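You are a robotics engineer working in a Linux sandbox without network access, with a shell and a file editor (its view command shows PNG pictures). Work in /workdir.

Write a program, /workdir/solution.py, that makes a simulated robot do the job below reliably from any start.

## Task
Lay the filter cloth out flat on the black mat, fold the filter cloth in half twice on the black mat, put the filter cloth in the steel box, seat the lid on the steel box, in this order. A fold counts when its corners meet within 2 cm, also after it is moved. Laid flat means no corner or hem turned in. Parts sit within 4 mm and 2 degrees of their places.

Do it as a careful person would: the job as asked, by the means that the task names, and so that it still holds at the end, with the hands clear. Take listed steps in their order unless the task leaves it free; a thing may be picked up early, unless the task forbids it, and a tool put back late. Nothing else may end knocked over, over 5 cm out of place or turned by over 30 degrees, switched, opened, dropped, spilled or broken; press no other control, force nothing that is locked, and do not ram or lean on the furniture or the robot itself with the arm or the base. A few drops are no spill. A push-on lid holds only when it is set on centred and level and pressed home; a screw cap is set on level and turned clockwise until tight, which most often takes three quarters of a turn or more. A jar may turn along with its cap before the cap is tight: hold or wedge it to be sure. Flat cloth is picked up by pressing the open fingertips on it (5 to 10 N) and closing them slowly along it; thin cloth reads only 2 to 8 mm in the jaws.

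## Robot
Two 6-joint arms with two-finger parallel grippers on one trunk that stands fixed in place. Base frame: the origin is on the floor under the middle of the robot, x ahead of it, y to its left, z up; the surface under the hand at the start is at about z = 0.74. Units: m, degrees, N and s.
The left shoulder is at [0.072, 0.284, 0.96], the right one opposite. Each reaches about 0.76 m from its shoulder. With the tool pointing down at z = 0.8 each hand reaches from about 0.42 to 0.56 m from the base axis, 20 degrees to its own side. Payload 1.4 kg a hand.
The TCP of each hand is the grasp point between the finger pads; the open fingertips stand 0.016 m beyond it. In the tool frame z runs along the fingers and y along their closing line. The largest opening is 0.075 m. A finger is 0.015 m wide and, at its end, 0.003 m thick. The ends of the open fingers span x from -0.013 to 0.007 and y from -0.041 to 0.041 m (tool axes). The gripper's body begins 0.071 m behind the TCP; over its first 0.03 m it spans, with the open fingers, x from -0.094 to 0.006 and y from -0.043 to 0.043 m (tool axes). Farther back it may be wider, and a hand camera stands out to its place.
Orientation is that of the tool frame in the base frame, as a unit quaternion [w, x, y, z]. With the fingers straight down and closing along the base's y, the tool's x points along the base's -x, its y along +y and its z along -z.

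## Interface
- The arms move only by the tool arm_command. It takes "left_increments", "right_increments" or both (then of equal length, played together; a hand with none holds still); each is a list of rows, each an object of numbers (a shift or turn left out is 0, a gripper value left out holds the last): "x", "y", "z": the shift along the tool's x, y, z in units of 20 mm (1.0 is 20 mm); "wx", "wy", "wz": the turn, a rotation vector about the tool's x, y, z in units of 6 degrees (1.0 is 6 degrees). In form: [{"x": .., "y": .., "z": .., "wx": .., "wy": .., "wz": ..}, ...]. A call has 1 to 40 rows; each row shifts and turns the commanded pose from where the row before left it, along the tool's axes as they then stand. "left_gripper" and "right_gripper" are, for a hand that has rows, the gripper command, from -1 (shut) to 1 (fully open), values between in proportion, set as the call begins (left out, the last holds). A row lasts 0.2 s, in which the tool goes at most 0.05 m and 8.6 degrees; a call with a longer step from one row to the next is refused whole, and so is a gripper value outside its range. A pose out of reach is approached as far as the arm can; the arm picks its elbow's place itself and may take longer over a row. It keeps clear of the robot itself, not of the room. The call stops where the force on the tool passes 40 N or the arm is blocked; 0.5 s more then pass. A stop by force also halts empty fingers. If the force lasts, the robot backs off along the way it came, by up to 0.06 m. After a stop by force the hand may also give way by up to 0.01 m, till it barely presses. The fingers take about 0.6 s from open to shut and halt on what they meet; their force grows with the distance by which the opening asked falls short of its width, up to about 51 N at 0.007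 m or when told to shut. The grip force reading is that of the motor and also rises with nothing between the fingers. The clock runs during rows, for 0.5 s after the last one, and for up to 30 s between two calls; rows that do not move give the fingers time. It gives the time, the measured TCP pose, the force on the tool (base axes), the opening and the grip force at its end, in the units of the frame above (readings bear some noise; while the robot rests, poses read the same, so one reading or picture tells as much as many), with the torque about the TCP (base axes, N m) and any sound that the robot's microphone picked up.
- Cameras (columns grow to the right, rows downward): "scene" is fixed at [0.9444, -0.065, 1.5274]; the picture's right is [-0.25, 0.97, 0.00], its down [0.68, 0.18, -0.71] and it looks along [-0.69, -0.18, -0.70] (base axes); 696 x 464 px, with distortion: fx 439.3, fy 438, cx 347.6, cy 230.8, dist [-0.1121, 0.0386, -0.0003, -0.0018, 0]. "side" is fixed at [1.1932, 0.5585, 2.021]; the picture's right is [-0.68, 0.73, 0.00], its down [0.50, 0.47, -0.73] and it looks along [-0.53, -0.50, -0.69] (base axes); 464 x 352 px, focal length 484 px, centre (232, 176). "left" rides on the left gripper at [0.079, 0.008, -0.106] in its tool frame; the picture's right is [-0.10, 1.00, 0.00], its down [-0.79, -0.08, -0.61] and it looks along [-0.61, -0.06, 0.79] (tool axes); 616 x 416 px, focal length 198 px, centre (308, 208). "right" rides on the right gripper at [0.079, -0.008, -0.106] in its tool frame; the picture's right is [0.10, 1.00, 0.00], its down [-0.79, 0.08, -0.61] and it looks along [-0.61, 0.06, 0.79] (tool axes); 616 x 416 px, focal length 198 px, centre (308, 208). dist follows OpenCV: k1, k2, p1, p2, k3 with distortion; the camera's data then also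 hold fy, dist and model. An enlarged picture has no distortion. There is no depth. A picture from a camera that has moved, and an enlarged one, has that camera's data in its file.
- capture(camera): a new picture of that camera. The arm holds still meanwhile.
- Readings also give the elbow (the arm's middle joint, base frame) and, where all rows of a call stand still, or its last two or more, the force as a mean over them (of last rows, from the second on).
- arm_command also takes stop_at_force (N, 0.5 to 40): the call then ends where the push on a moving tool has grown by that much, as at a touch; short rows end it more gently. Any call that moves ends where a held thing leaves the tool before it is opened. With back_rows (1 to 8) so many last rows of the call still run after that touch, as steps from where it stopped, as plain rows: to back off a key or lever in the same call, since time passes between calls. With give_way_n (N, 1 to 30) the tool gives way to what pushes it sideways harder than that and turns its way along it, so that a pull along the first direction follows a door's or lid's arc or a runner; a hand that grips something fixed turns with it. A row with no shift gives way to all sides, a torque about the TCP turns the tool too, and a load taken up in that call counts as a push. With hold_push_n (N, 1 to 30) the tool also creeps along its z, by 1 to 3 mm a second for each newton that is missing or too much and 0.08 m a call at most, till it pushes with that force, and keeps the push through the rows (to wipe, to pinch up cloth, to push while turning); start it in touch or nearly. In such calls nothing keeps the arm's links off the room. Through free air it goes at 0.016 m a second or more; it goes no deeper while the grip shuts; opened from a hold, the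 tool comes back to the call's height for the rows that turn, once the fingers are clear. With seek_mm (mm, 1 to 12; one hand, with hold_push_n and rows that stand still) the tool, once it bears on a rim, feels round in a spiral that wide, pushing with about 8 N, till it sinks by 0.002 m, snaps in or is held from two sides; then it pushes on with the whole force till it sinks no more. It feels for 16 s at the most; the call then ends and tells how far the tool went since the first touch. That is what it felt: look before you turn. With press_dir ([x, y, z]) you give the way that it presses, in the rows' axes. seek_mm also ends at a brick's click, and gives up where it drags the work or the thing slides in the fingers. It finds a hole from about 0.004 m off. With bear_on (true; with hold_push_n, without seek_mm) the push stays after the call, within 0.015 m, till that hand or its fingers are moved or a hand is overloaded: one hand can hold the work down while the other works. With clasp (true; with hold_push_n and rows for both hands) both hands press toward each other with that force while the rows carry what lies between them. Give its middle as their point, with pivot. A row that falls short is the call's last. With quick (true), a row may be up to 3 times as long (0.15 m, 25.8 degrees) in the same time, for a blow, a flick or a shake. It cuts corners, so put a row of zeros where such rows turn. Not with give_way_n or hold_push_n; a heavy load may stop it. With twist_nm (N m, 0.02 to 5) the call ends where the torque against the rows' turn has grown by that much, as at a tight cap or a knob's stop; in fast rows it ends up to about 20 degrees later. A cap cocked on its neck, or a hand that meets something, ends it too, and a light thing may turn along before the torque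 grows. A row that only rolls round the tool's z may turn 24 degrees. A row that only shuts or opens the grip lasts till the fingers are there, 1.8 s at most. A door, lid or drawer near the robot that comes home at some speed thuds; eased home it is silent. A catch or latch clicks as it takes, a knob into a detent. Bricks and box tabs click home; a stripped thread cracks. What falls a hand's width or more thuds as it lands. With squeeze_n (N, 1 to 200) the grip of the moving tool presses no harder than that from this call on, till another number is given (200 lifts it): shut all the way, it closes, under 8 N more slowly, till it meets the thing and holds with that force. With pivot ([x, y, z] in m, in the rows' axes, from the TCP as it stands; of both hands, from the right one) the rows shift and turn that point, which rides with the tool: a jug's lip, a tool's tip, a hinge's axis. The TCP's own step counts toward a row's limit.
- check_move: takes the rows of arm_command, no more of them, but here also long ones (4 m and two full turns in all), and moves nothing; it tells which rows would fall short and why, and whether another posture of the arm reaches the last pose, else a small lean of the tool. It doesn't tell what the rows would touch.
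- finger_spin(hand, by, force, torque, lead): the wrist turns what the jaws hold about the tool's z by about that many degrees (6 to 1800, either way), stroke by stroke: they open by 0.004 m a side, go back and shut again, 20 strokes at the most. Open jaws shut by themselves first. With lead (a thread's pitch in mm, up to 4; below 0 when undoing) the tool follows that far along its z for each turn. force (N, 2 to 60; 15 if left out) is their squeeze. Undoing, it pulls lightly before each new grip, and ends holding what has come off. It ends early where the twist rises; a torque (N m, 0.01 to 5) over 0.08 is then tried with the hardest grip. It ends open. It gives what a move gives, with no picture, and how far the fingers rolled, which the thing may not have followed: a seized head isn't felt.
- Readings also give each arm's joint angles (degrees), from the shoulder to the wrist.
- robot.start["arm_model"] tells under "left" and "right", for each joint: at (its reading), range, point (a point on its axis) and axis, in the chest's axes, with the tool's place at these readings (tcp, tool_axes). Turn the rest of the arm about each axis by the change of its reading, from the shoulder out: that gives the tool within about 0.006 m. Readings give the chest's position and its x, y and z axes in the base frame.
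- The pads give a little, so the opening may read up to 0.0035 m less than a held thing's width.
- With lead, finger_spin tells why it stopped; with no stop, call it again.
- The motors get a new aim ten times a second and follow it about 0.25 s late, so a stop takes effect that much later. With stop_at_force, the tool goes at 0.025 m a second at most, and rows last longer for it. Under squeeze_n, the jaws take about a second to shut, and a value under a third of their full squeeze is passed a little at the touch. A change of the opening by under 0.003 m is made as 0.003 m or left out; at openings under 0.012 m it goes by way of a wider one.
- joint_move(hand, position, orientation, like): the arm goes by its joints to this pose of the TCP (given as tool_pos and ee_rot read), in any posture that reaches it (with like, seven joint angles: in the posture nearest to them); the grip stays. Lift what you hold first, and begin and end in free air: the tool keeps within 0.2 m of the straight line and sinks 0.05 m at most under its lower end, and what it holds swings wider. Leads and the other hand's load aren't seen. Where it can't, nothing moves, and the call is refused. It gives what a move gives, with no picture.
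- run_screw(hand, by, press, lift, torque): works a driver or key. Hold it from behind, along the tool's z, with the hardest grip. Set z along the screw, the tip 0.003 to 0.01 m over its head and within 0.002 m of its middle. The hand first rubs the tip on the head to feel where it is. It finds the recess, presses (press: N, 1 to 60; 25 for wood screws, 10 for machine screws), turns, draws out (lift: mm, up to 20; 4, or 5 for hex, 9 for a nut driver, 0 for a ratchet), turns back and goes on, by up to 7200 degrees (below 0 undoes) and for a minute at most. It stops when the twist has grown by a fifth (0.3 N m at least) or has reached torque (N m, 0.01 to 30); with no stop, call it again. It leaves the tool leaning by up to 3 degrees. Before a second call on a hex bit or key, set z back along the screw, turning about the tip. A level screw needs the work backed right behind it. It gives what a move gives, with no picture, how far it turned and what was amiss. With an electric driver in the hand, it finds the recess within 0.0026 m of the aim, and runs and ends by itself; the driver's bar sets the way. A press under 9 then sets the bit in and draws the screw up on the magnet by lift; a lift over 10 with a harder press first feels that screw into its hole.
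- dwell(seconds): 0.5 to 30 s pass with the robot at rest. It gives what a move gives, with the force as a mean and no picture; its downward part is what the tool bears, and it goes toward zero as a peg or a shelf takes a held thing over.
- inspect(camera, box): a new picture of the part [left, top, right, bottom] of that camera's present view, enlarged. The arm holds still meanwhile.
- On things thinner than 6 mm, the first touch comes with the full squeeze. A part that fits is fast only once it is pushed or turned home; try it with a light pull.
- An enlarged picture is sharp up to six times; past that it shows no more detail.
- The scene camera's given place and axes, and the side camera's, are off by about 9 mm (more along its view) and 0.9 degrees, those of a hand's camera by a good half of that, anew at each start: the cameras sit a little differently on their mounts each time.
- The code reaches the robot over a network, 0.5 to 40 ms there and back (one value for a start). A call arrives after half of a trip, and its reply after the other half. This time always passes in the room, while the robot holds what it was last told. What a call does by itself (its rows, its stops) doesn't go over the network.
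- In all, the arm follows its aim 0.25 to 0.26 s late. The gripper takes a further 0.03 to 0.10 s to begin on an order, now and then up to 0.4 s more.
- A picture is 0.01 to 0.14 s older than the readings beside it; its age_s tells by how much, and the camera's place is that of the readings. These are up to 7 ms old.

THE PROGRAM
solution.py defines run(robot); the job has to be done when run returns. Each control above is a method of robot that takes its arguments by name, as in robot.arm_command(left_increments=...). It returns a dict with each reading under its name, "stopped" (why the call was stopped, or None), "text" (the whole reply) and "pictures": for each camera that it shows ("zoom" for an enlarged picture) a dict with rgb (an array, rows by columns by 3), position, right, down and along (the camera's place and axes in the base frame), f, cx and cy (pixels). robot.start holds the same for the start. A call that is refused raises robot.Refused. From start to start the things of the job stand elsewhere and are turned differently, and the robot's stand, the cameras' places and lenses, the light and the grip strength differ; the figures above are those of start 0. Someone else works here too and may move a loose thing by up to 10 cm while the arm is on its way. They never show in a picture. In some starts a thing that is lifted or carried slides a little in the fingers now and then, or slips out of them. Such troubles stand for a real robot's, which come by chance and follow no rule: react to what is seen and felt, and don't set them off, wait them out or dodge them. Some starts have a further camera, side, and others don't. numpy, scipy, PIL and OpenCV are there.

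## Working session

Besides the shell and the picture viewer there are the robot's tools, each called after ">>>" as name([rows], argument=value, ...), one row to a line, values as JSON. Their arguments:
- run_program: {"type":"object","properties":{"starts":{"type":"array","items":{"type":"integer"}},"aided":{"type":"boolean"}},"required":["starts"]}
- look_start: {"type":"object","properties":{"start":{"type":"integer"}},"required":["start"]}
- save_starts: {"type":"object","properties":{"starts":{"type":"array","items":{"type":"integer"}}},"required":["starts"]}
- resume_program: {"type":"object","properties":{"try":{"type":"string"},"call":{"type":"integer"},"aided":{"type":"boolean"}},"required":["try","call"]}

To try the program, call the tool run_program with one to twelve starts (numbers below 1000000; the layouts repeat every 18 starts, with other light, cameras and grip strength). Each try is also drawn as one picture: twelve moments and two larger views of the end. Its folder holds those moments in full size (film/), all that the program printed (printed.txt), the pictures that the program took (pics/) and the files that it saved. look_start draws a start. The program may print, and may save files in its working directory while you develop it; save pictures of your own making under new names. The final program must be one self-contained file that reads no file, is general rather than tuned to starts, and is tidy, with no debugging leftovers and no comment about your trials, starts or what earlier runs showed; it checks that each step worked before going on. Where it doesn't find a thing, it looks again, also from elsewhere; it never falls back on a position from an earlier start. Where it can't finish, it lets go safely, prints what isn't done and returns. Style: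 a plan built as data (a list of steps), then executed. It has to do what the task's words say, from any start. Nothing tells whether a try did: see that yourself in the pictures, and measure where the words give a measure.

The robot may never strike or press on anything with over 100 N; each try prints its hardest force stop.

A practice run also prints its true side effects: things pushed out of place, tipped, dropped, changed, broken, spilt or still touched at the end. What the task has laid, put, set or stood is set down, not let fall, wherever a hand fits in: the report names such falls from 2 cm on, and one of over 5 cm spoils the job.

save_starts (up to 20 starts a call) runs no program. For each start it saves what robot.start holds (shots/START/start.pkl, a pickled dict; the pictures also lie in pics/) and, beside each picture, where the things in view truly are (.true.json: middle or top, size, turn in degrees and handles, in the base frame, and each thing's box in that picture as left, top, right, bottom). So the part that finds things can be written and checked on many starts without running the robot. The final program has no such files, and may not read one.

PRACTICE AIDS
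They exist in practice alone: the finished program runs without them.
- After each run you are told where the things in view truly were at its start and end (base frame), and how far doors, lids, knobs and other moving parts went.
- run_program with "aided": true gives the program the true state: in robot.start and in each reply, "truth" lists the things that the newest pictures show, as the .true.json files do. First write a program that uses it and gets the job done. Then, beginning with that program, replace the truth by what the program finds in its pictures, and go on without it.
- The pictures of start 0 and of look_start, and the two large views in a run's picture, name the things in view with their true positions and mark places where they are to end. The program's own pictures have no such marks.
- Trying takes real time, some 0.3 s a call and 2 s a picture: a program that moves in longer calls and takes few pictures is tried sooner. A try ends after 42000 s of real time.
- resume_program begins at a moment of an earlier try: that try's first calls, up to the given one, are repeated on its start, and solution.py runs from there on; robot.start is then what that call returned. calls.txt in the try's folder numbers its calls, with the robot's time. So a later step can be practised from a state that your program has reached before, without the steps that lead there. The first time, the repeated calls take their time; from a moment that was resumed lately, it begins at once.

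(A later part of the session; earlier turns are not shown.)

```bash
cd /workdir; cat src/f_cloth_vision.py; cat dev/x36.py; cat dev/ed.py; cat dev/build.py
```

```text
# ---------------------------------------------------------------- seeing the cloth

TABLE_GRID = Grid((-0.30, -0.47), (0.37, 0.50), 0.001)
QUADRANTS = ((-1, 1), (1, 1), (1, -1), (-1, -1))


def disc(radius):
    return cv2.getStructuringElement(cv2.MORPH_ELLIPSE, (2 * radius + 1,) * 2)


def largest_patch(mask):
    """The outline of the mask's largest patch as (row, column) cells, and the patch with its holes filled."""
    outlines = cv2.findContours(np.uint8(mask), cv2.RETR_EXTERNAL, cv2.CHAIN_APPROX_NONE)[0]
    filled = np.zeros(mask.shape, np.uint8)
    if not outlines:
        return np.zeros((0, 2)), filled > 0
    outline = max(outlines, key=cv2.contourArea)
    return outline[:, 0, ::-1], cv2.drawContours(filled, [outline], 0, 1, -1) > 0


def table_pixels(view):
    """Where the view shows the table top or what lies on it."""
    rows, columns = view.rgb.shape[:2]
    pixels = np.stack(np.meshgrid(np.arange(2, columns, 4), np.arange(2, rows, 4)), -1)
    xy = view.on_plane(pixels)[..., :2]
    on_table = (xy @ SIDE_NORMALS[:, :2].T < TABLE_SIDES + [-0.005, 0.03, 0.03, 0]).all(-1)
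    return cv2.resize(np.uint8(on_table), (columns, rows), interpolation=cv2.INTER_NEAREST) > 0


def cloth_pixels(view):
    """Where the view shows the cloth: bright, and of a hue that no blend of wood and grey has."""
    logs = np.log(cv2.GaussianBlur(view.rgb.astype(np.float32), (0, 0), 2.0) + 4)
    tint = logs[..., :2] - logs[..., 1:] - view.white
    hue, light = tint[..., 1] - 1.47 * tint[..., 0], view.logs[..., 1]
    usable = table_pixels(view) & (view.rgb[..., 2] < 246)
    plain = usable & (hue < 0.055)
    if plain.sum() > 2000:
        hue = hue - np.median(hue[plain])
    hued = usable & (hue > 0.045) & (tint[..., 1] > 0.08) & ((view.rgb[..., 0] < 248) | (tint[..., 1] < 0.25))
    sure = cv2.erode(np.uint8(hued), disc(4)) > 0
    if sure.sum() < 30:
        return np.zeros(light.shape, bool)
    level = np.percentile(light[sure], 60)
    dark = plain & (light < level - 0.5) & view.grey() & ~view.hidden
    floor = np.median(light[dark]) + 0.2 if dark.sum() > 2000 else level - 0.7
    core = cv2.morphologyEx(np.uint8(hued & (light > floor)), cv2.MORPH_OPEN, disc(2))
    rim = ((cv2.dilate(core, disc(3)) > 0) & (light > np.maximum(cv2.dilate(light, disc(3)) - 0.42, floor))
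           & (view.tint()[..., 0] < 0.14) & (tint[..., 1] > 0.09))
    mask = np.uint8(rim | (cv2.erode(core, disc(3)) > 0))
    return cv2.medianBlur(cv2.morphologyEx(mask, cv2.MORPH_CLOSE, disc(2)), 3) > 0


class Outline:
    """The cloth's outline on the mat's plane, as points a millimetre apart, counter-clockwise."""

    def __init__(self, mask):
        cells, self.mask = largest_patch(mask)
        self.area = self.mask.sum() * TABLE_GRID.step ** 2
        self.points = np.zeros((0, 2))
        if self.area > 5e-4:
            xy = gaussian_filter1d(TABLE_GRID.place(cells), 1.0, axis=0, mode='wrap')
            xy = xy if cv2.contourArea(np.float32(xy), True) > 0 else xy[::-1]
            along = np.r_[0, np.cumsum(norm(np.diff(xy, axis=0), axis=1))]
            self.points = np.stack([np.interp(np.arange(0, along[-1], 0.001), along, c) for c in xy.T], 1)
            self.middle = TABLE_GRID.place(np.argwhere(self.mask).mean(0))

    def peaks(self, arm, widest):
        """Where the outline, taken at this scale, turns left most sharply."""
        if len(self.points) < 4 * arm:
            return []
        ahead, behind = (unit(np.roll(self.points, -k, 0) - self.points) for k in (arm, -arm))
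        angles = np.arctan2((left_of(ahead) * behind).sum(1), (ahead * behind).sum(1)) % (2 * np.pi)
        return np.flatnonzero((angles == minimum_filter1d(angles, arm, mode='wrap')) & (angles < widest))

    def square_corner(self, index):
        """The corner that the sides round this point of the outline would make, were its tip not turned."""
        def fitted(wider, missing):
            rough = Corner(np.roll(self.points, -index, 0), 36 + 2 * wider, 80 + 2 * wider, 1.5 * missing)
            start = self.nearest(self.crossing(rough.xy, rough.inward))
            return Corner(np.roll(self.points, -start, 0), 27 + wider, 70 + wider, missing)

        corner = fitted(0, 0.02)
        if corner.doubt < 6 or len(self.points) < 900:
            return corner
        return min(corner, fitted(22, 0.04), key=lambda corner: corner.doubt)

    @cached_property
    def corners(self):
        """The pointed places of the outline, and the square corners whose tips stand up or are turned in."""
        pointed = [Corner(np.roll(self.points, -k, 0), 4, 32, 0.001) for k in self.peaks(22, rad(135))]
        cropped = [self.square_corner(k) for k in self.peaks(55, rad(122))]
        corners = []
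        for corner in sorted(pointed + [c for c in cropped if c.doubt < 7 and c.blunt > 0.003], key=lambda c: c.doubt):
            if all(norm(corner.xy - other.xy) > 0.03 for other in corners):
                corners.append(corner)
        return corners

    def nearest(self, xy):
        return int(norm(self.points - xy, axis=1).argmin())

    def crossing(self, xy, along):
        """The place nearest to xy where the outline crosses the line through it."""
        aside = np.abs((self.points - xy) @ left_of(along))
        return self.points[(norm(self.points - xy, axis=1) + 10 * aside).argmin()]

    def bulge(self, start, end, skip=0.0):
        """How far the outline strays from the straight line between two of its places, the shorter way round."""
        first, last = sorted((self.nearest(start), self.nearest(end)))
        arc = min(self.points[first:last + 1], np.vstack([self.points[last:], self.points[:first + 1]]), key=len)
        middle = np.minimum(norm(arc - start, axis=1), norm(arc - end, axis=1)) >= skip
        return np.abs((arc[middle] - start) @ left_of(unit(end - start))).max(initial=0)

    def squared(self, way):
        """The direction of the side that runs most nearly that way, taking the outline for a rectangle."""
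        if len(self.points) < 300:
            raise Failed('the cloth is not in view')
        angle = rad(cv2.minAreaRect(np.float32(self.points))[2])
        return direction(heading(way) + wrap(angle - heading(way), np.pi / 2))

    def quad(self, ahead):
        """The outline's corners near-left, far-left, far-right and near-right, taking it for a rectangle."""
        ahead = self.squared(ahead)
        return [self.square_corner((self.points @ (a * ahead + b * left_of(ahead))).argmax()) for a, b in QUADRANTS]


class Corner:
    """A corner of an outline that starts there: where its sides meet, how much of its tip is missing, how sure it is."""

    def __init__(self, points, first, last, missing):
        sides, anchors, wobble = [], [], 0
        for stretch in (points[first:last], points[-first:-last:-1]):
            anchor, way = stretch.mean(0), np.linalg.svd(stretch - stretch.mean(0))[2][0]
            wobble = max(wobble, np.abs((stretch - anchor) @ left_of(way)).max())
            sides.append(way * np.sign(way @ (stretch[-1] - stretch[0])))
            anchors.append(anchor)
        steps = np.linalg.lstsq(np.transpose([sides[0], -sides[1]]), anchors[1] - anchors[0], rcond=None)[0]
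        crossing = anchors[0] + steps[0] * sides[0]
        self.inward = unit(sides[0] + sides[1])
        tip = min(np.vstack([points[:last], points[-last:]]), key=lambda xy: xy @ self.inward)
        self.blunt = max((tip - crossing) @ self.inward, 0)
        self.xy = tip if self.blunt == 0 else crossing if self.blunt < missing + 0.003 else points[0]
        self.handle = self.xy + max((points[0] - self.xy) @ self.inward - 0.012, 0) * self.inward
        self.angle = np.arccos(np.clip(sides[0] @ sides[1], -1, 1))
        self.doubt = (((self.angle - np.pi / 2) / rad(12)) ** 2 + (max(self.blunt - missing, 0) / 0.0015) ** 2
                      + (wobble / 0.0015) ** 2 + missing / 0.01)


def cloth_outline(views):
    """The outline of what some view shows as cloth and no view shows as bare."""
    cloth, bare = False, False
    for view in views:
        pixels, light = cloth_pixels(view), view.logs[..., 1]
        pale = ~pixels & ~view.wood() & (light > (np.median(light[pixels]) - 0.3 if pixels.any() else np.inf))
        unknown = view.hidden | (cv2.dilate(cv2.erode(np.uint8(pale), disc(2)), disc(4)) > 0)
        shown = cv2.morphologyEx(np.uint8(TABLE_GRID.draw(view, pixels, MAT_Z + 0.001) > 0.5), cv2.MORPH_CLOSE, disc(9))
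        filled, known = largest_patch(shown)[1], TABLE_GRID.draw(view, ~unknown, MAT_Z + 0.001) > 0.9
        cloth, bare = cloth | filled, bare | known & ~filled & (shown == 0)
    return Outline(cv2.morphologyEx(np.uint8(cloth & ~bare), cv2.MORPH_OPEN, disc(1)))


def twill(view, outline, ahead):
    """Which way the ribs of the open cloth's weave slant: above zero where it is limp from near right to far left."""
    ahead, steps = outline.squared(ahead), np.arange(-0.125, 0.125, 0.001)
    spots = outline.middle + steps[:, None, None] * ahead + steps[:, None] * left_of(ahead)
    light = view.sample(view.logs.mean(2), view.project(np.dstack([spots, np.full(spots.shape[:2], MAT_Z + 0.002)])))
    light = light - cv2.GaussianBlur(light, (0, 0), 6)

    def ribs(angle):
        waves = [cv2.getGaborKernel((49, 49), 8, angle, 10, 1, phase, cv2.CV_32F) for phase in (0, np.pi / 2)]
        return np.median(np.hypot(*[cv2.filter2D(light, -1, wave) for wave in waves]))

    return np.log(ribs(np.pi / 4) / ribs(-np.pi / 4))


def printed_line(views, xy, along, stretch, height, reach):
    """The point abreast of xy on the line that is printed along this stretch from it; None if none shows."""
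    across = np.arange(-reach - 0.006, reach + 0.006, 0.0005)
    spots = xy + np.linspace(*stretch, 17)[:, None, None] * along + across[:, None] * left_of(along)
    offsets = []
    for view in views:
        pixels = view.project(np.dstack([spots, np.full(spots.shape[:2], MAT_Z + height)]))
        if view.inside(pixels).all() and not view.sample(np.uint8(view.hidden), pixels).any():
            blue = gaussian_filter1d(view.sample(view.logs[..., 2] - view.logs[..., 0], pixels).mean(0), 2)
            dip = np.minimum(blue[:-24], blue[24:]) - blue[12:-12]
            offsets += [across[12 + dip.argmax()]] if dip.max() > 0.012 else []
    return xy + np.median(offsets) * left_of(along) if offsets else None
def stage_left(s,off):
    n=SPY[0].n; C=corners_now(); t=s.hand.tip-[0,0,MAT_Z]; k=np.argsort(norm(C-t,axis=1))[:s.layers]
    missed=bool((C[k][:,2]<.025).any()); note('   LEFT',f'pic{n} share {off:.2f} missed {missed} tool',(C[k]-t)@s.hand.pose()[1],'z',C[k][:,2])
def stage_tip(job,corner,missing):
    n=SPY[0].n; C=corners_now(); k=norm(C[:,:2]-corner.xy,axis=1).argmin(); d=(C[k,:2]-corner.xy)@corner.inward
    note('   TIP',n-3,4,corner.xy,corner.inward,'own',int(k),f'in {d*1e3:.1f} z {C[k,2]*1e3:.1f} blunt {corner.blunt*1e3:.1f}',np.array(missing))
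    LAST['C']=C
LAST={}
def stage_limpness(job):
    C=LAST['C']; return .001 if (-C[:,0]+C[:,1]).argmax()%2 else -.001
def stage_drag():
    d=(.008,.014)[int(SPY[0].t*1000)%2]; note('   DRAG',d); return d
def stage_snap(tag,hand):
    snap(SPY[0].rig,tag.replace(' ','_'),hand.tip*[1,1,0]+[0,0,MAT_Z],.2)
def stage_stroke(s):
    SPY[0].rig.glance(s.hand); C=corners_now(); note('  snap prestroke',f'pic{SPY[0].n}',C,'at',s.xy,f'tilt {np.degrees(s.tilt):.0f}')
def stage_tow(part,grip):
    if part: snap(SPY[0].rig,f'tow{part}',at(grip.hand.tip[:2]+.11*grip.hand.pose()[1][:2,0],.03),.16)
plain_boxed=boxed; SEEN=[0]
def trial_boxed(job):
    ok=plain_boxed(job)
    if ok and not SEEN[0]:
        SEEN[0]=1; job.rig.zoom(job.views[1],[at(job.box.middle)],.11); job.rig.fixed_views([at(job.box.middle)],.11)
    return ok
def experiment(spy,rig,resumed):
    global TIME_LIMIT
    TIME_LIMIT=680; learn_arms(rig)
    note('LEFT UNDONE',[s.name for s in execute(Job(rig),[s._replace(check=trial_boxed) if s.check is plain_boxed else s for s in PLAN])])

plain_survey=start_survey
def start_survey(robot):
    if int(robot.start['pictures']['scene']['rgb'].sum())%6==0: robot.start['pictures'].pop('side',None); open('notes.txt','a').write('NO SIDE CAMERA\n')
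    return plain_survey(robot)
def sub(p,*pairs):
    p='/workdir/'+p; s=open(p).read()
    for a,b in pairs:
        assert s.count(a)==1,(p,a,s.count(a)); s=s.replace(a,b)
    open(p,'w').write(s)
def between(p,a,b,new):
    p='/workdir/'+p; s=open(p).read(); i=s.index(a); j=s.index(b,i+1) if b else len(s)
    open(p,'w').write(s[:i]+new+s[j:])
# build.py exp.py [run_dir call]...  -> dev solution ; build.py final -> final solution
import sys,glob,pickle,base64,zlib
src=''.join(open(f).read() for f in sorted(glob.glob('/workdir/src/[a-y]_*.py')))
if sys.argv[1]=='final':
    out=''.join(l for l in (src+open('/workdir/src/z_run.py').read()).splitlines(True) if not l.lstrip().startswith(('note(','stage(','stage_')))
else:
    res=None
    if len(sys.argv)>2:
        R=[]
        for run,n in zip(sys.argv[2::2],map(int,sys.argv[3::2])):
            D=pickle.load(open(f'/workdir/runs/{run}/log.pkl','rb'))
            st={k:v for k,v in D['start'].items() if k not in('pictures','text')}; T={t['name']:t for t in st.get('truth') or []}
            for e in D['log']:
                if e['n']<=n: st.update({k:v for k,v in e['reply'].items() if k not in('pictures','text')}); T.update({t['name']:t for t in e['reply'].get('truth') or []})
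            st['truth']=list(T.values())
            if 'mat' not in st: st['mat']=next((t for t in D['start'].get('truth',[]) if t['name']=='black mat'),None)
            R.append((n,D['states'][n],st))
        res=base64.b64encode(zlib.compress(pickle.dumps(R))).decode()
    out=src+open('/workdir/dev/harness.py').read()+f'RESUME={res!r}\n'+open('/workdir/dev/xl.py').read()+open('/workdir/dev/xc.py').read()+open('/workdir/dev/xs.py').read()+open(sys.argv[1]).read()
compile(out,'s','exec');open('/workdir/solution.py','w').write(out)
```

```bash
cd /workdir; cat dev/an146.py; echo ------; cat dev/an147.py; echo ------; cat dev/f2d.py; echo -----; cat dev/an142.py; echo ----; cat dev/an120.py
```

```text
exec(open('/workdir/dev/f2d.py').read())
sys.path.insert(0,'/workdir/dev')
out=[]
for r in R:
    pre=cloth_outline([un(d) for d in r['pre']]); vs=[un(d) for d in r['post']]; post=cloth_outline(vs)
    a=pre.squared(np.array([1.,0])); h=left_of(a)*r['hem']; F=np.array([a,h]).T
    q=pre.quad(a); c=q[0 if r['hem']>0 else 3].xy
    A=(pre.points-c)@F; B=(post.points-c)@F
    def edge(P,ax,lo,hi,sign):
        m=(P[:,1-ax]>lo)&(P[:,1-ax]<hi)&((P[:,ax]-np.median(P[:,ax]))*sign>0.03); return np.median(P[m,ax]) if m.sum()>3 else np.nan
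    f=dict(near0=edge(A,0,-.05,-.025,-1),near1=edge(B,0,-.05,-.025,-1),far0=edge(A,0,-.05,-.025,1),far1=edge(B,0,-.05,-.025,1),
           nearc0=edge(A,0,-.135,-.11,-1),nearc1=edge(B,0,-.135,-.11,-1),farc0=edge(A,0,-.135,-.11,1),farc1=edge(B,0,-.135,-.11,1),
           hem0=edge(A,1,.025,.05,1),hem1=edge(B,1,.025,.05,1),cl0=edge(A,1,.025,.05,-1),cl1=edge(B,1,.025,.05,-1),
           xmin=B[B[:,1]>-.04,0].min(),ymax=B[B[:,0]<.04,1].max())
    p=printed_line(vs,c+.08*a-.02*h,-h,(0.,.04),.007,.03); f['px']=np.nan if p is None else (p-c)@a
    p=printed_line(vs,c+.02*a-.08*h,a,(0.,.04),.007,.03); f['py']=np.nan if p is None else (p-c)@h
    P=(r['postC'][:,:2]-c)@F; f['N']=P[r['near']]; f['F']=P[~r['near']]; f['pre']=(r['preC'][:,:2]-c)@F; f['run']=r['run']; f['xy']=r['xy']; f['hem']=r['hem']; f['n']=r['postn']
    out.append(f)
    print(r['run'],f"{r['hem']:+d} xy {r['xy']*1e3:3.0f} N",(f['N'].mean(0)*1e3).round(),'F',(f['F'].mean(0)*1e3).round(),*[f'{k} {f[k]*1e3:.0f}' for k in('px','py','xmin','ymax')],f"dnear {(f['near1']-f['near0'])*1e3:.0f} fold {(f['far1']-(f['far0']+f['near0'])/2)*1e3:.0f} {(f['farc1']-(f['farc0']+f['nearc0'])/2)*1e3:.0f} dhem {(f['hem1']-f['hem0'])*1e3:.0f} dcl {(f['cl1']-f['cl0'])*1e3:.0f}")
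pickle.dump(out,open('/workdir/dev/f2feat.pkl','wb'))
------
import pickle,numpy as np
np.set_printoptions(precision=2,suppress=True,linewidth=200)
D=[f for f in pickle.load(open('/workdir/dev/f2feat.pkl','rb')) if '222' not in f['run'] and np.isfinite(f['py'])]
G=lambda fn:np.array([fn(f) for f in D])*1e3
X=dict(px=G(lambda f:f['px']),py=G(lambda f:f['py']),xmin=G(lambda f:f['xmin']),ymax=G(lambda f:f['ymax']),dnear=G(lambda f:f['near1']-f['near0']),near0=G(lambda f:f['near0']),hem0=G(lambda f:f['hem0']),
 fold=G(lambda f:f['far1']-(f['far0']+f['near0'])/2),foldc=G(lambda f:f['farc1']-(f['farc0']+f['nearc0'])/2),dhem=G(lambda f:f['hem1']-f['hem0']),dcl=G(lambda f:f['cl1']-f['cl0']),hemside=G(lambda f:f['hem'])/1e3)
flap=G(lambda f:f['F'].mean(0)-f['N'].mean(0)); Fm=G(lambda f:f['F'].mean(0)); Nm=G(lambda f:f['N'].mean(0))
print(len(D),'flap',flap.mean(0),flap.std(0),'F',Fm.mean(0),Fm.std(0),'N',Nm.mean(0),Nm.std(0))
def reg(y,names):
    A=np.c_[np.ones(len(y)),np.array([X[n] for n in names]).T]; w=np.linalg.lstsq(A,y,rcond=None)[0]; H=A@np.linalg.pinv(A); loo=(y-A@w)/(1-H.diagonal()); print(names,w,'loo sd %.1f'%loo.std()); return y-loo
for n in(['px'],['dnear'],['xmin'],['fold'],['px','dnear'],['fold','dnear'],['px','fold'],['px','xmin','fold'],['fold','xmin'],['fold','foldc'],['fold','near0']): reg(flap[:,0],n)
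ex=reg(flap[:,0],['fold','xmin'])
for n in(['py'],['dhem'],['ymax'],['py','ymax'],['py','dhem'],['py','hem0'],['py','hemside'],['py','fold','foldc']): reg(flap[:,1],n)
ey=reg(flap[:,1],['py'])
sp=lambda P:max(np.linalg.norm(a-b) for a in P for b in P)
for name,c in(('raw',0*flap),('unbiased',0*flap+flap.mean(0)),('est',np.c_[ex,ey]),('ideal',flap)):
    S=np.array([sp(np.r_[f['N']*1e3,f['F']*1e3-d]) for f,d in zip(D,c)]); print(name,np.percentile(S,[50,80,90,95]),(S<=20).mean(),(S<=17).mean())
------
exec(open('/workdir/dev/load.py').read())
R=pickle.load(open('/workdir/dev/f2looks.pkl','rb'))
def un(d):
    v=View.__new__(View); v.__dict__.update(d); v.rgb=cv2.imdecode(np.frombuffer(v.rgb,np.uint8),1)
    v.hidden=np.unpackbits(v.hidden)[:v.rgb.shape[0]*v.rgb.shape[1]].reshape(v.rgb.shape[:2])>0
    v.logs=np.log(cv2.GaussianBlur(v.rgb.astype(np.float32),(0,0),0.8)+4); return v
for r in R:
    C=r['preC']; near=C[:,0]<C[:,0].mean(); r['near']=near; P=r['postC']
    r['flap']=P[~near,:2].mean(0)-P[near,:2].mean(0); r['xy']=max(norm((a-b)[:2]) for a in P for b in P); r['d3']=max(norm(a-b) for a in P for b in P)
-----
# dataset of pre/post F2 looks
exec(open('/workdir/dev/load.py').read())
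import os
sys.path.insert(0,'/workdir/dev'); from an120 import folds,spread
from multiprocessing import Pool
def look(L,n):
    ns=[k for k in range(n-8,n+1) if k in L.by]; out=[]
    for k in ns[::-1]:
        if L.by[k]['name'] not in('capture','inspect'): break
        out.append(k)
    out=out[::-1]; caps={L.by[k]['args']['camera']:k for k in out if L.by[k]['name']=='capture'}; ins={L.by[k]['args']['camera']:k for k in out if L.by[k]['name']=='inspect'}
    return list(caps.values())+list(ins.values())
def pack(v):
    d=dict(v.__dict__); d.pop('logs'); d['rgb']=cv2.imencode('.png',v.rgb)[1].tobytes(); d['hidden']=np.packbits(v.hidden); return d
def one(run):
    out=[]
    if not os.path.exists(f'/workdir/runs/{run}/log.pkl'): return out
    lines=open(f'/workdir/runs/{run}/notes.txt').read().split('\n'); L=None
    ar=[i for i,l in enumerate(lines) if '== area' in l and '[[' in l]
    for i,l in enumerate(lines):
        if 'snap end' not in l: continue
        hs=[re.search(r' limp .* hem (-?1)',x) for x in lines[:i]]; hs=[m for m in hs if m]
        pre=[k for k in ar if k<i]; post=[k for k in ar if k>i]
        if not(hs and pre and post): continue
        L=L or Log(run); rec=dict(run=run,hem=int(hs[-1][1]))
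        for tag,k in(('pre',pre[-1]),('post',post[0])):
            n=int(lines[k][1:].split()[0]); rec[tag+'n']=n; rec[tag+'C']=np.array(eval(re.search(r'(\[\[.*?\]\])',lines[k])[1]),float)/1e3
            vs=[L.view(m) for m in look(L,n)]; rec[tag]=[pack(v) for v in vs if getattr(v,'registered',True)]
        out.append(rec)
    return out
if __name__=='__main__':
    runs=sorted({r['run'] for r in folds(['04','05']) if 'F2' in r})
    with Pool(8) as p: R=[r for rs in p.map(one,runs) for r in rs]
    pickle.dump(R,open('/workdir/dev/f2looks.pkl','wb')); print(len(R),[r['run'] for r in R])
----
# compact: per fold F1 pair errors, F2 and BOX positions (ahead, toward hem side) relative to NB..; stats
import sys,re,glob,numpy as np
np.set_printoptions(linewidth=220,precision=1,suppress=True)
def spread(P): return max(np.linalg.norm((a-b)[:2]) for a in P for b in P),max(np.linalg.norm(a-b) for a in P for b in P)
def folds(prefixes):
    R=[]
    for run in sorted(r.split('/')[-1] for p in prefixes for r in glob.glob(f'/workdir/runs/{p}*')):
        tag='';order=None;F=None;rec=None
        try: L=open(f'/workdir/runs/{run}/notes.txt')
        except OSError: continue
        for l in L:
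            if '####' in l: tag=l.split('#### ')[1].strip(); continue
            m=re.search(r' limp .* hem (-?1)',l)
            if m and F is not None:
                side=int(m[1]); near=F[:,0]<F[:,0].mean(); bottom=(F[:,1]-F[:,1].mean())*side<0
                try: order=[int(np.flatnonzero((near==a)&(bottom==b))[0]) for a,b in((1,1),(1,0),(0,0),(0,1))]
                except IndexError: order=None; continue
                rec=dict(run=run,hem=side,flat=F[order],par='SW'[order[0]%2]); R.append(rec)
            m=re.search(r'== area.*?(\[\[.*?\]\])',l)
            if not m: continue
            F=np.array(eval(m[1]),float)
            if order is None: continue
            key='F2' if tag.startswith('fold the cloth in half again') else 'F1' if tag.startswith('fold') else 'BOX' if tag.startswith('put') else None
            if key: rec[key]=F[order]; rec[key+'n']=l.split(']')[0][1:]
    return R
if __name__=='__main__':
    verbose='-v' in sys.argv; R=folds([a for a in sys.argv[1:] if a[0]!='-']); T=[];B=[]
    for r in R:
        s=np.array([1,r['hem'],1])
        line=f"{r['run']:13} hem{r['hem']:+d} {r['par']}"
        if 'F1' in r: C=r['F1']*s; line+=f" F1 {(C[1]-C[0])[:2].astype(int)} {(C[2]-C[3])[:2].astype(int)}"
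        if 'F2' in r and spread(r['F2'])[0]<60:
            P=r['F2']*s; Q=P-P.mean(0); T.append(np.c_[Q[:,:2],P[:,2]]); line+=f" F2 x{Q[:,0].round().astype(int)} y{Q[:,1].round().astype(int)} z{P[:,2].astype(int)} %.0f/%.0f"%spread(P)
            if 'BOX' in r:
                a=np.radians(-90 if r['hem']>0 else 180); M=np.array([[np.cos(a),-np.sin(a),0],[np.sin(a),np.cos(a),0],[0,0,1]])
                P=(r['BOX']@M)*s; Q2=P-P.mean(0); line+=f" BOX x{Q2[:,0].round().astype(int)} y{Q2[:,1].round().astype(int)} z{P[:,2].astype(int)} %.0f/%.0f"%spread(P)
                if spread(P)[0]<45: B.append(Q2-Q)
        if verbose: print(re.sub(r'\[ +','[',re.sub(' +',' ',line)))
    T=np.array(T); print(len(T),'F2 mean x',T[:,:,0].mean(0),'y',T[:,:,1].mean(0),'z',T[:,:,2].mean(0)); print('   sd x',T[:,:,0].std(0),'y',T[:,:,1].std(0),'z',T[:,:,2].std(0))
    for nm,d in(('flap',T[:,2:].mean(1)-T[:,:2].mean(1)),('NT-NB',T[:,1]-T[:,0]),('FT-FB',T[:,2]-T[:,3])): print('  ',nm,'mean',d.mean(0),'sd',d.std(0))
    S=np.array([spread(P) for P in T]); print('   xy',np.percentile(S[:,0],[50,80,90]),(S[:,0]<=20).mean().round(2),'D',np.percentile(S[:,1],[50,80,90]),(S[:,1]<=20).mean().round(2))
    U=T.copy(); U[:,2:,:2]-=(T[:,2:].mean(1)-T[:,:2].mean(1)).mean(0)[:2]; S=np.array([spread(P) for P in U]); print('   unbiased xy',np.percentile(S[:,0],[50,80,90]),(S[:,0]<=20).mean().round(2),'D',np.percentile(S[:,1],[50,80,90]),(S[:,1]<=20).mean().round(2))
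    U=T.copy(); U[:,2:,:2]-=(T[:,2:].mean(1)-T[:,:2].mean(1))[:,None,:2]; S=np.array([spread(P) for P in U]); print('   ideal flap xy',np.percentile(S[:,0],[50,80,90]),(S[:,0]<=20).mean().round(2),'D',np.percentile(S[:,1],[50,80,90]),(S[:,1]<=20).mean().round(2))
    if B and '-b' in sys.argv: B=np.array(B); print(len(B),'tow change x',B[:,:,0].mean(0),'y',B[:,:,1].mean(0),'sd',B[:,:,0].std(0),B[:,:,1].std(0))
```

```bash
cd /workdir; python3 dev/an120.py 054 053 052 051 050 -v 2>&1 | tail -90
```

```text
050_start181 hem+1 W F1 [-3 2] [-10 6]
050_start182 hem+1 W F1 [-1 -2] [-6 -3] F2 x[-6 -4 5 5] y[0 3 -2 0] z[1 4 11 15] 11/18 BOX x[-8 1 9 -3] y[3 -3 1 0] z[3 18 16 20] 17/21
050_start183 hem+1 W F1 [-3 8] [-7 -3] F2 x[-7 -6 7 7] y[-4 4 2 -2] z[8 9 17 23] 15/21 BOX x[-5 -11 2 15] y[8 -8 4 -5] z[3 3 19 22] 26/32
050_start184 hem+1 W F1 [1 0] [-6 -6] F2 x[-6 0 3 3] y[4 6 -7 -3] z[5 5 15 9] 14/17 BOX x[19 -12 -3 -5] y[26 -12 -8 -6] z[3 3 20 11] 49/49
050_start185 hem+1 W F1 [-14 -12] [-9 0]
050_start185 hem+1 W F1 [-1 0] [-15 -12] F2 x[-3 -2 2 3] y[1 3 3 -7] z[5 6 11 11] 11/12 BOX x[23 -8 -8 -6] y[26 -14 -8 -6] z[3 6 8 15] 51/51
050_start186 hem-1 W F1 [-2 0] [-8 -5] F2 x[-4 0 -2 6] y[0 4 0 -3] z[1 2 8 9] 11/14 BOX x[-36 -6 20 22] y[33 16 -9 -41] z[3 3 6 3] 94/94
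050_start188 hem+1 W F1 [1 7] [2 -1] F2 x[-7 -1 2 5] y[-2 8 -6 0] z[5 5 14 12] 14/17 BOX x[54 -21 -10 -24] y[26 -19 -9 1] z[3 3 14 6] 87/87
050_start189 hem-1 W F1 [4 6] [-2 -1] F2 x[-7 -3 6 4] y[0 7 -5 -1] z[1 3 16 9] 15/20 BOX x[-7 5 1 2] y[-13 -11 11 14] z[4 3 18 18] 28/32
050_start189 hem-1 W F1 [-9 -11] [-19 -12] F2 x[2 -6 2 2] y[0 -8 8 0] z[1 -1 1 14] 17/18 BOX x[-52 27 11 13] y[40 -4 -20 -16] z[3 18 3 8] 91/92
050_start191 hem-1 W F1 [-8 13] [-5 -2] F2 x[0 -6 1 6] y[-3 10 1 -7] z[1 13 14 8] 21/21 BOX x[-20 23 8 -10] y[42 -18 -10 -14] z[4 9 5 8] 73/73
050_start192 hem+1 W F1 [-1 7] [-7 -7] F2 x[-4 -2 1 4] y[2 8 -2 -8] z[1 10 18 11] 17/18 BOX x[41 -27 -10 -4] y[57 -25 -19 -13] z[6 3 9 6] 107/107
050_start195 hem+1 W F1 [2 2] [-13 -12] F2 x[-6 -8 12 2] y[5 7 -8 -3] z[1 2 10 15] 24/25 BOX x[43 -12 -14 -18] y[36 -24 -3 -9] z[6 3 20 27] 81/81
050_start196 hem+1 W F1 [-1 3] [-5 0] F2 x[-4 -2 0 4] y[0 3 -2 0] z[6 6 15 9] 8/10 BOX x[11 -7 -3 -2] y[54 -20 -20 -14] z[3 3 10 7] 76/76
050_start196 hem+1 W F1 [5 8] [-5 -12] F2 x[-2 6 -9 5] y[-9 -4 5 7] z[1 3 2 9] 17/19 BOX x[5 9 -2 -11] y[3 -8 -6 10] z[3 3 9 10] 27/28
053_start199 hem+1 W F1 [13 -6] [-4 -2] F2 x[-6 0 4 2] y[1 3 -1 -4] z[1 9 17 22] 10/23 BOX x[-7 -4 4 8] y[9 4 -6 -6] z[14 26 29 33] 21/28
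053_start200 hem+1 W F1 [-15 12] [-12 -6] F2 x[9 -2 -4 -2] y[-6 7 -1 0] z[1 3 17 21] 17/24 BOX x[-7 -7 5 8] y[5 3 -4 -4] z[25 28 36 36] 17/21
053_start201 hem+1 W F1 [-1 -5] [-10 -3] F2 x[0 2 0 -4] y[4 2 -2 -4] z[2 3 9 12] 9/13 BOX x[-2 -2 6 -2] y[3 -1 -4 1] z[4 8 13 15] 11/14
053_start202 hem-1 W F1 [-3 4] [-2 0] F2 x[-4 0 1 2] y[-3 2 -1 1] z[3 3 14 15] 7/14 BOX x[-15 1 3 12] y[1 2 -4 1] z[6 19 15 17] 27/29
053_start203 hem-1 W F1 [-13 8] [-6 -8] F2 x[7 0 -5 -3] y[-8 4 0 4] z[1 1 13 6] 15/19 BOX x[-5 1 -1 5] y[4 2 -8 2] z[12 13 19 18] 12/14
053_start204 hem-1 W F1 [1 0] [-2 -6]
053_start204 hem-1 W F1 [3 3] [2 -14]
053_start205 hem-1 W F1 [-1 4] [-4 -1] F2 x[1 2 -7 4] y[0 4 2 -6] z[1 7 9 15] 14/16 BOX x[-2 -2 -4 8] y[1 0 -1 -1] z[6 20 22 20] 12/18
053_start206 hem-1 W F1 [-1 -4] [-2 0] F2 x[0 0 -4 4] y[-2 -5 8 0] z[1 3 1 10] 14/14 BOX x[-2 -5 -3 9] y[0 0 0 -2] z[22 24 28 27] 14/14
053_start207 hem-1 W F1 [-9 5] [0 1] F2 x[4 -2 -1 0] y[-8 5 -2 5] z[1 8 16 16] 14/20 BOX x[-12 -4 6 10] y[6 2 -8 0] z[24 29 26 30] 24/25
053_start208 hem-1 W F1 [3 2] [-11 -13] F2 x[2 5 -3 -4] y[-5 0 1 4] z[1 8 1 12] 11/15 BOX x[2 5 -2 -4] y[-2 -3 0 6] z[1 7 1 10] 13/13
053_start209 hem+1 W F1 [1 2] [2 -9] F2 x[1 7 -7 -2] y[-2 2 -6 6] z[1 2 10 8] 17/18 BOX x[-1 1 4 -3] y[2 2 -9 4] z[3 5 21 15] 15/22
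053_start210 hem-1 W F1 [3 9] [-13 -9] F2 x[-7 -3 3 8] y[-10 2 8 -1] z[1 1 6 9] 21/21 BOX x[-11 -6 4 12] y[1 1 0 -1] z[3 7 12 17] 23/27
054_start211 hem-1 W F1 [2 3] [-4 0] F2 x[-2 4 -2 -1] y[1 6 -3 -5] z[2 2 10 16] 12/18 BOX x[-42 -33 26 49] y[12 17 -20 -9] z[17 10 30 8] 93/94
054_start212 hem+1 W F1 [-2 6] [-4 2] F2 x[-1 1 1 -2] y[0 8 -6 -1] z[6 7 15 11] 14/16 BOX x[7 2 -7 -3] y[5 5 -4 -6] z[4 5 17 12] 17/22
054_start213 hem+1 W F1 [-3 0] [-10 -10] F2 x[3 2 -8 3] y[-2 2 1 -2] z[1 3 1 11] 11/15 BOX x[0 -2 -5 7] y[2 2 -2 -2] z[3 4 5 14] 12/15
054_start215 hem-1 W F1 [0 1] [-3 -2] F2 x[10 12 -14 -8] y[5 6 -4 -6] z[1 3 1 5] 29/29 BOX x[6 11 -14 -2] y[5 4 -5 -5] z[3 5 3 7] 27/27
054_start217 hem+1 W F1 [-1 -6] [-4 -2] F2 x[-4 -3 7 1] y[-2 2 0 0] z[5 7 17 12] 11/16 BOX x[9 -7 -3 1] y[4 3 -6 -1] z[23 14 23 24] 16/18
054_start218 hem+1 W F1 [3 0] [-6 -4] F2 x[-2 3 -3 1] y[-4 0 5 -2] z[1 2 0 10] 9/13 BOX x[3 1 -5 1] y[4 1 -1 -5] z[12 11 8 16] 9/11
054_start219 hem+1 W F1 [-4 2] [-6 10] F2 x[5 3 0 -8] y[6 10 -6 -9] z[1 7 14 6] 22/22 BOX x[7 3 -4 -5] y[12 9 -9 -12] z[3 10 15 14] 27/29
054_start220 hem+1 W F1 [4 -9] [-2 -1] F2 x[-1 -1 1 2] y[3 -2 0 0] z[3 4 14 11] 5/12 BOX x[4 -6 -1 3] y[10 0 -7 -2] z[16 10 17 19] 18/18
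054_start221 hem+1 W F1 [0 -5] [-1 1] F2 x[3 5 -6 -2] y[4 8 -6 -4] z[1 7 12 6] 18/18 BOX x[4 1 -4 0] y[6 5 -7 -3] z[3 11 17 17] 15/21
054_start222 hem-1 W F1 [-2 -1] [-7 -8] F2 x[8 10 -15 -4] y[-8 -7 9 6] z[1 2 1 6] 30/30
054_start222 hem-1 W F1 [0 -2] [-7 -8]
34 F2 mean x [-0.8  0.4 -0.9  1.3] y [-1.2  3.2 -0.5 -1.4] z [ 2.1  4.7 10.3 11.6]
   sd x [4.8 4.5 5.7 3.9] y [4.1 4.3 4.6 4. ] z [1.9 3.  5.9 4.4]
   flap mean [ 0.4 -2.   7.5] sd [8.2 6.9 3.6]
   NT-NB mean [1.2 4.4 2.5] sd [4.3 4.8 3.1]
   FT-FB mean [-2.2  0.9 -1.3] sd [5.3 5.2 6. ]
   xy [14.3 17.6 21.6] 0.82 D [18.1 21.3 23.3] 0.68
   unbiased xy [13.4 18.5 21.7] 0.85 D [17.6 21.1 23.7] 0.71
   ideal flap xy [ 8.4 12.8 14. ] 1.0 D [13.5 15.5 18.2] 0.94
```

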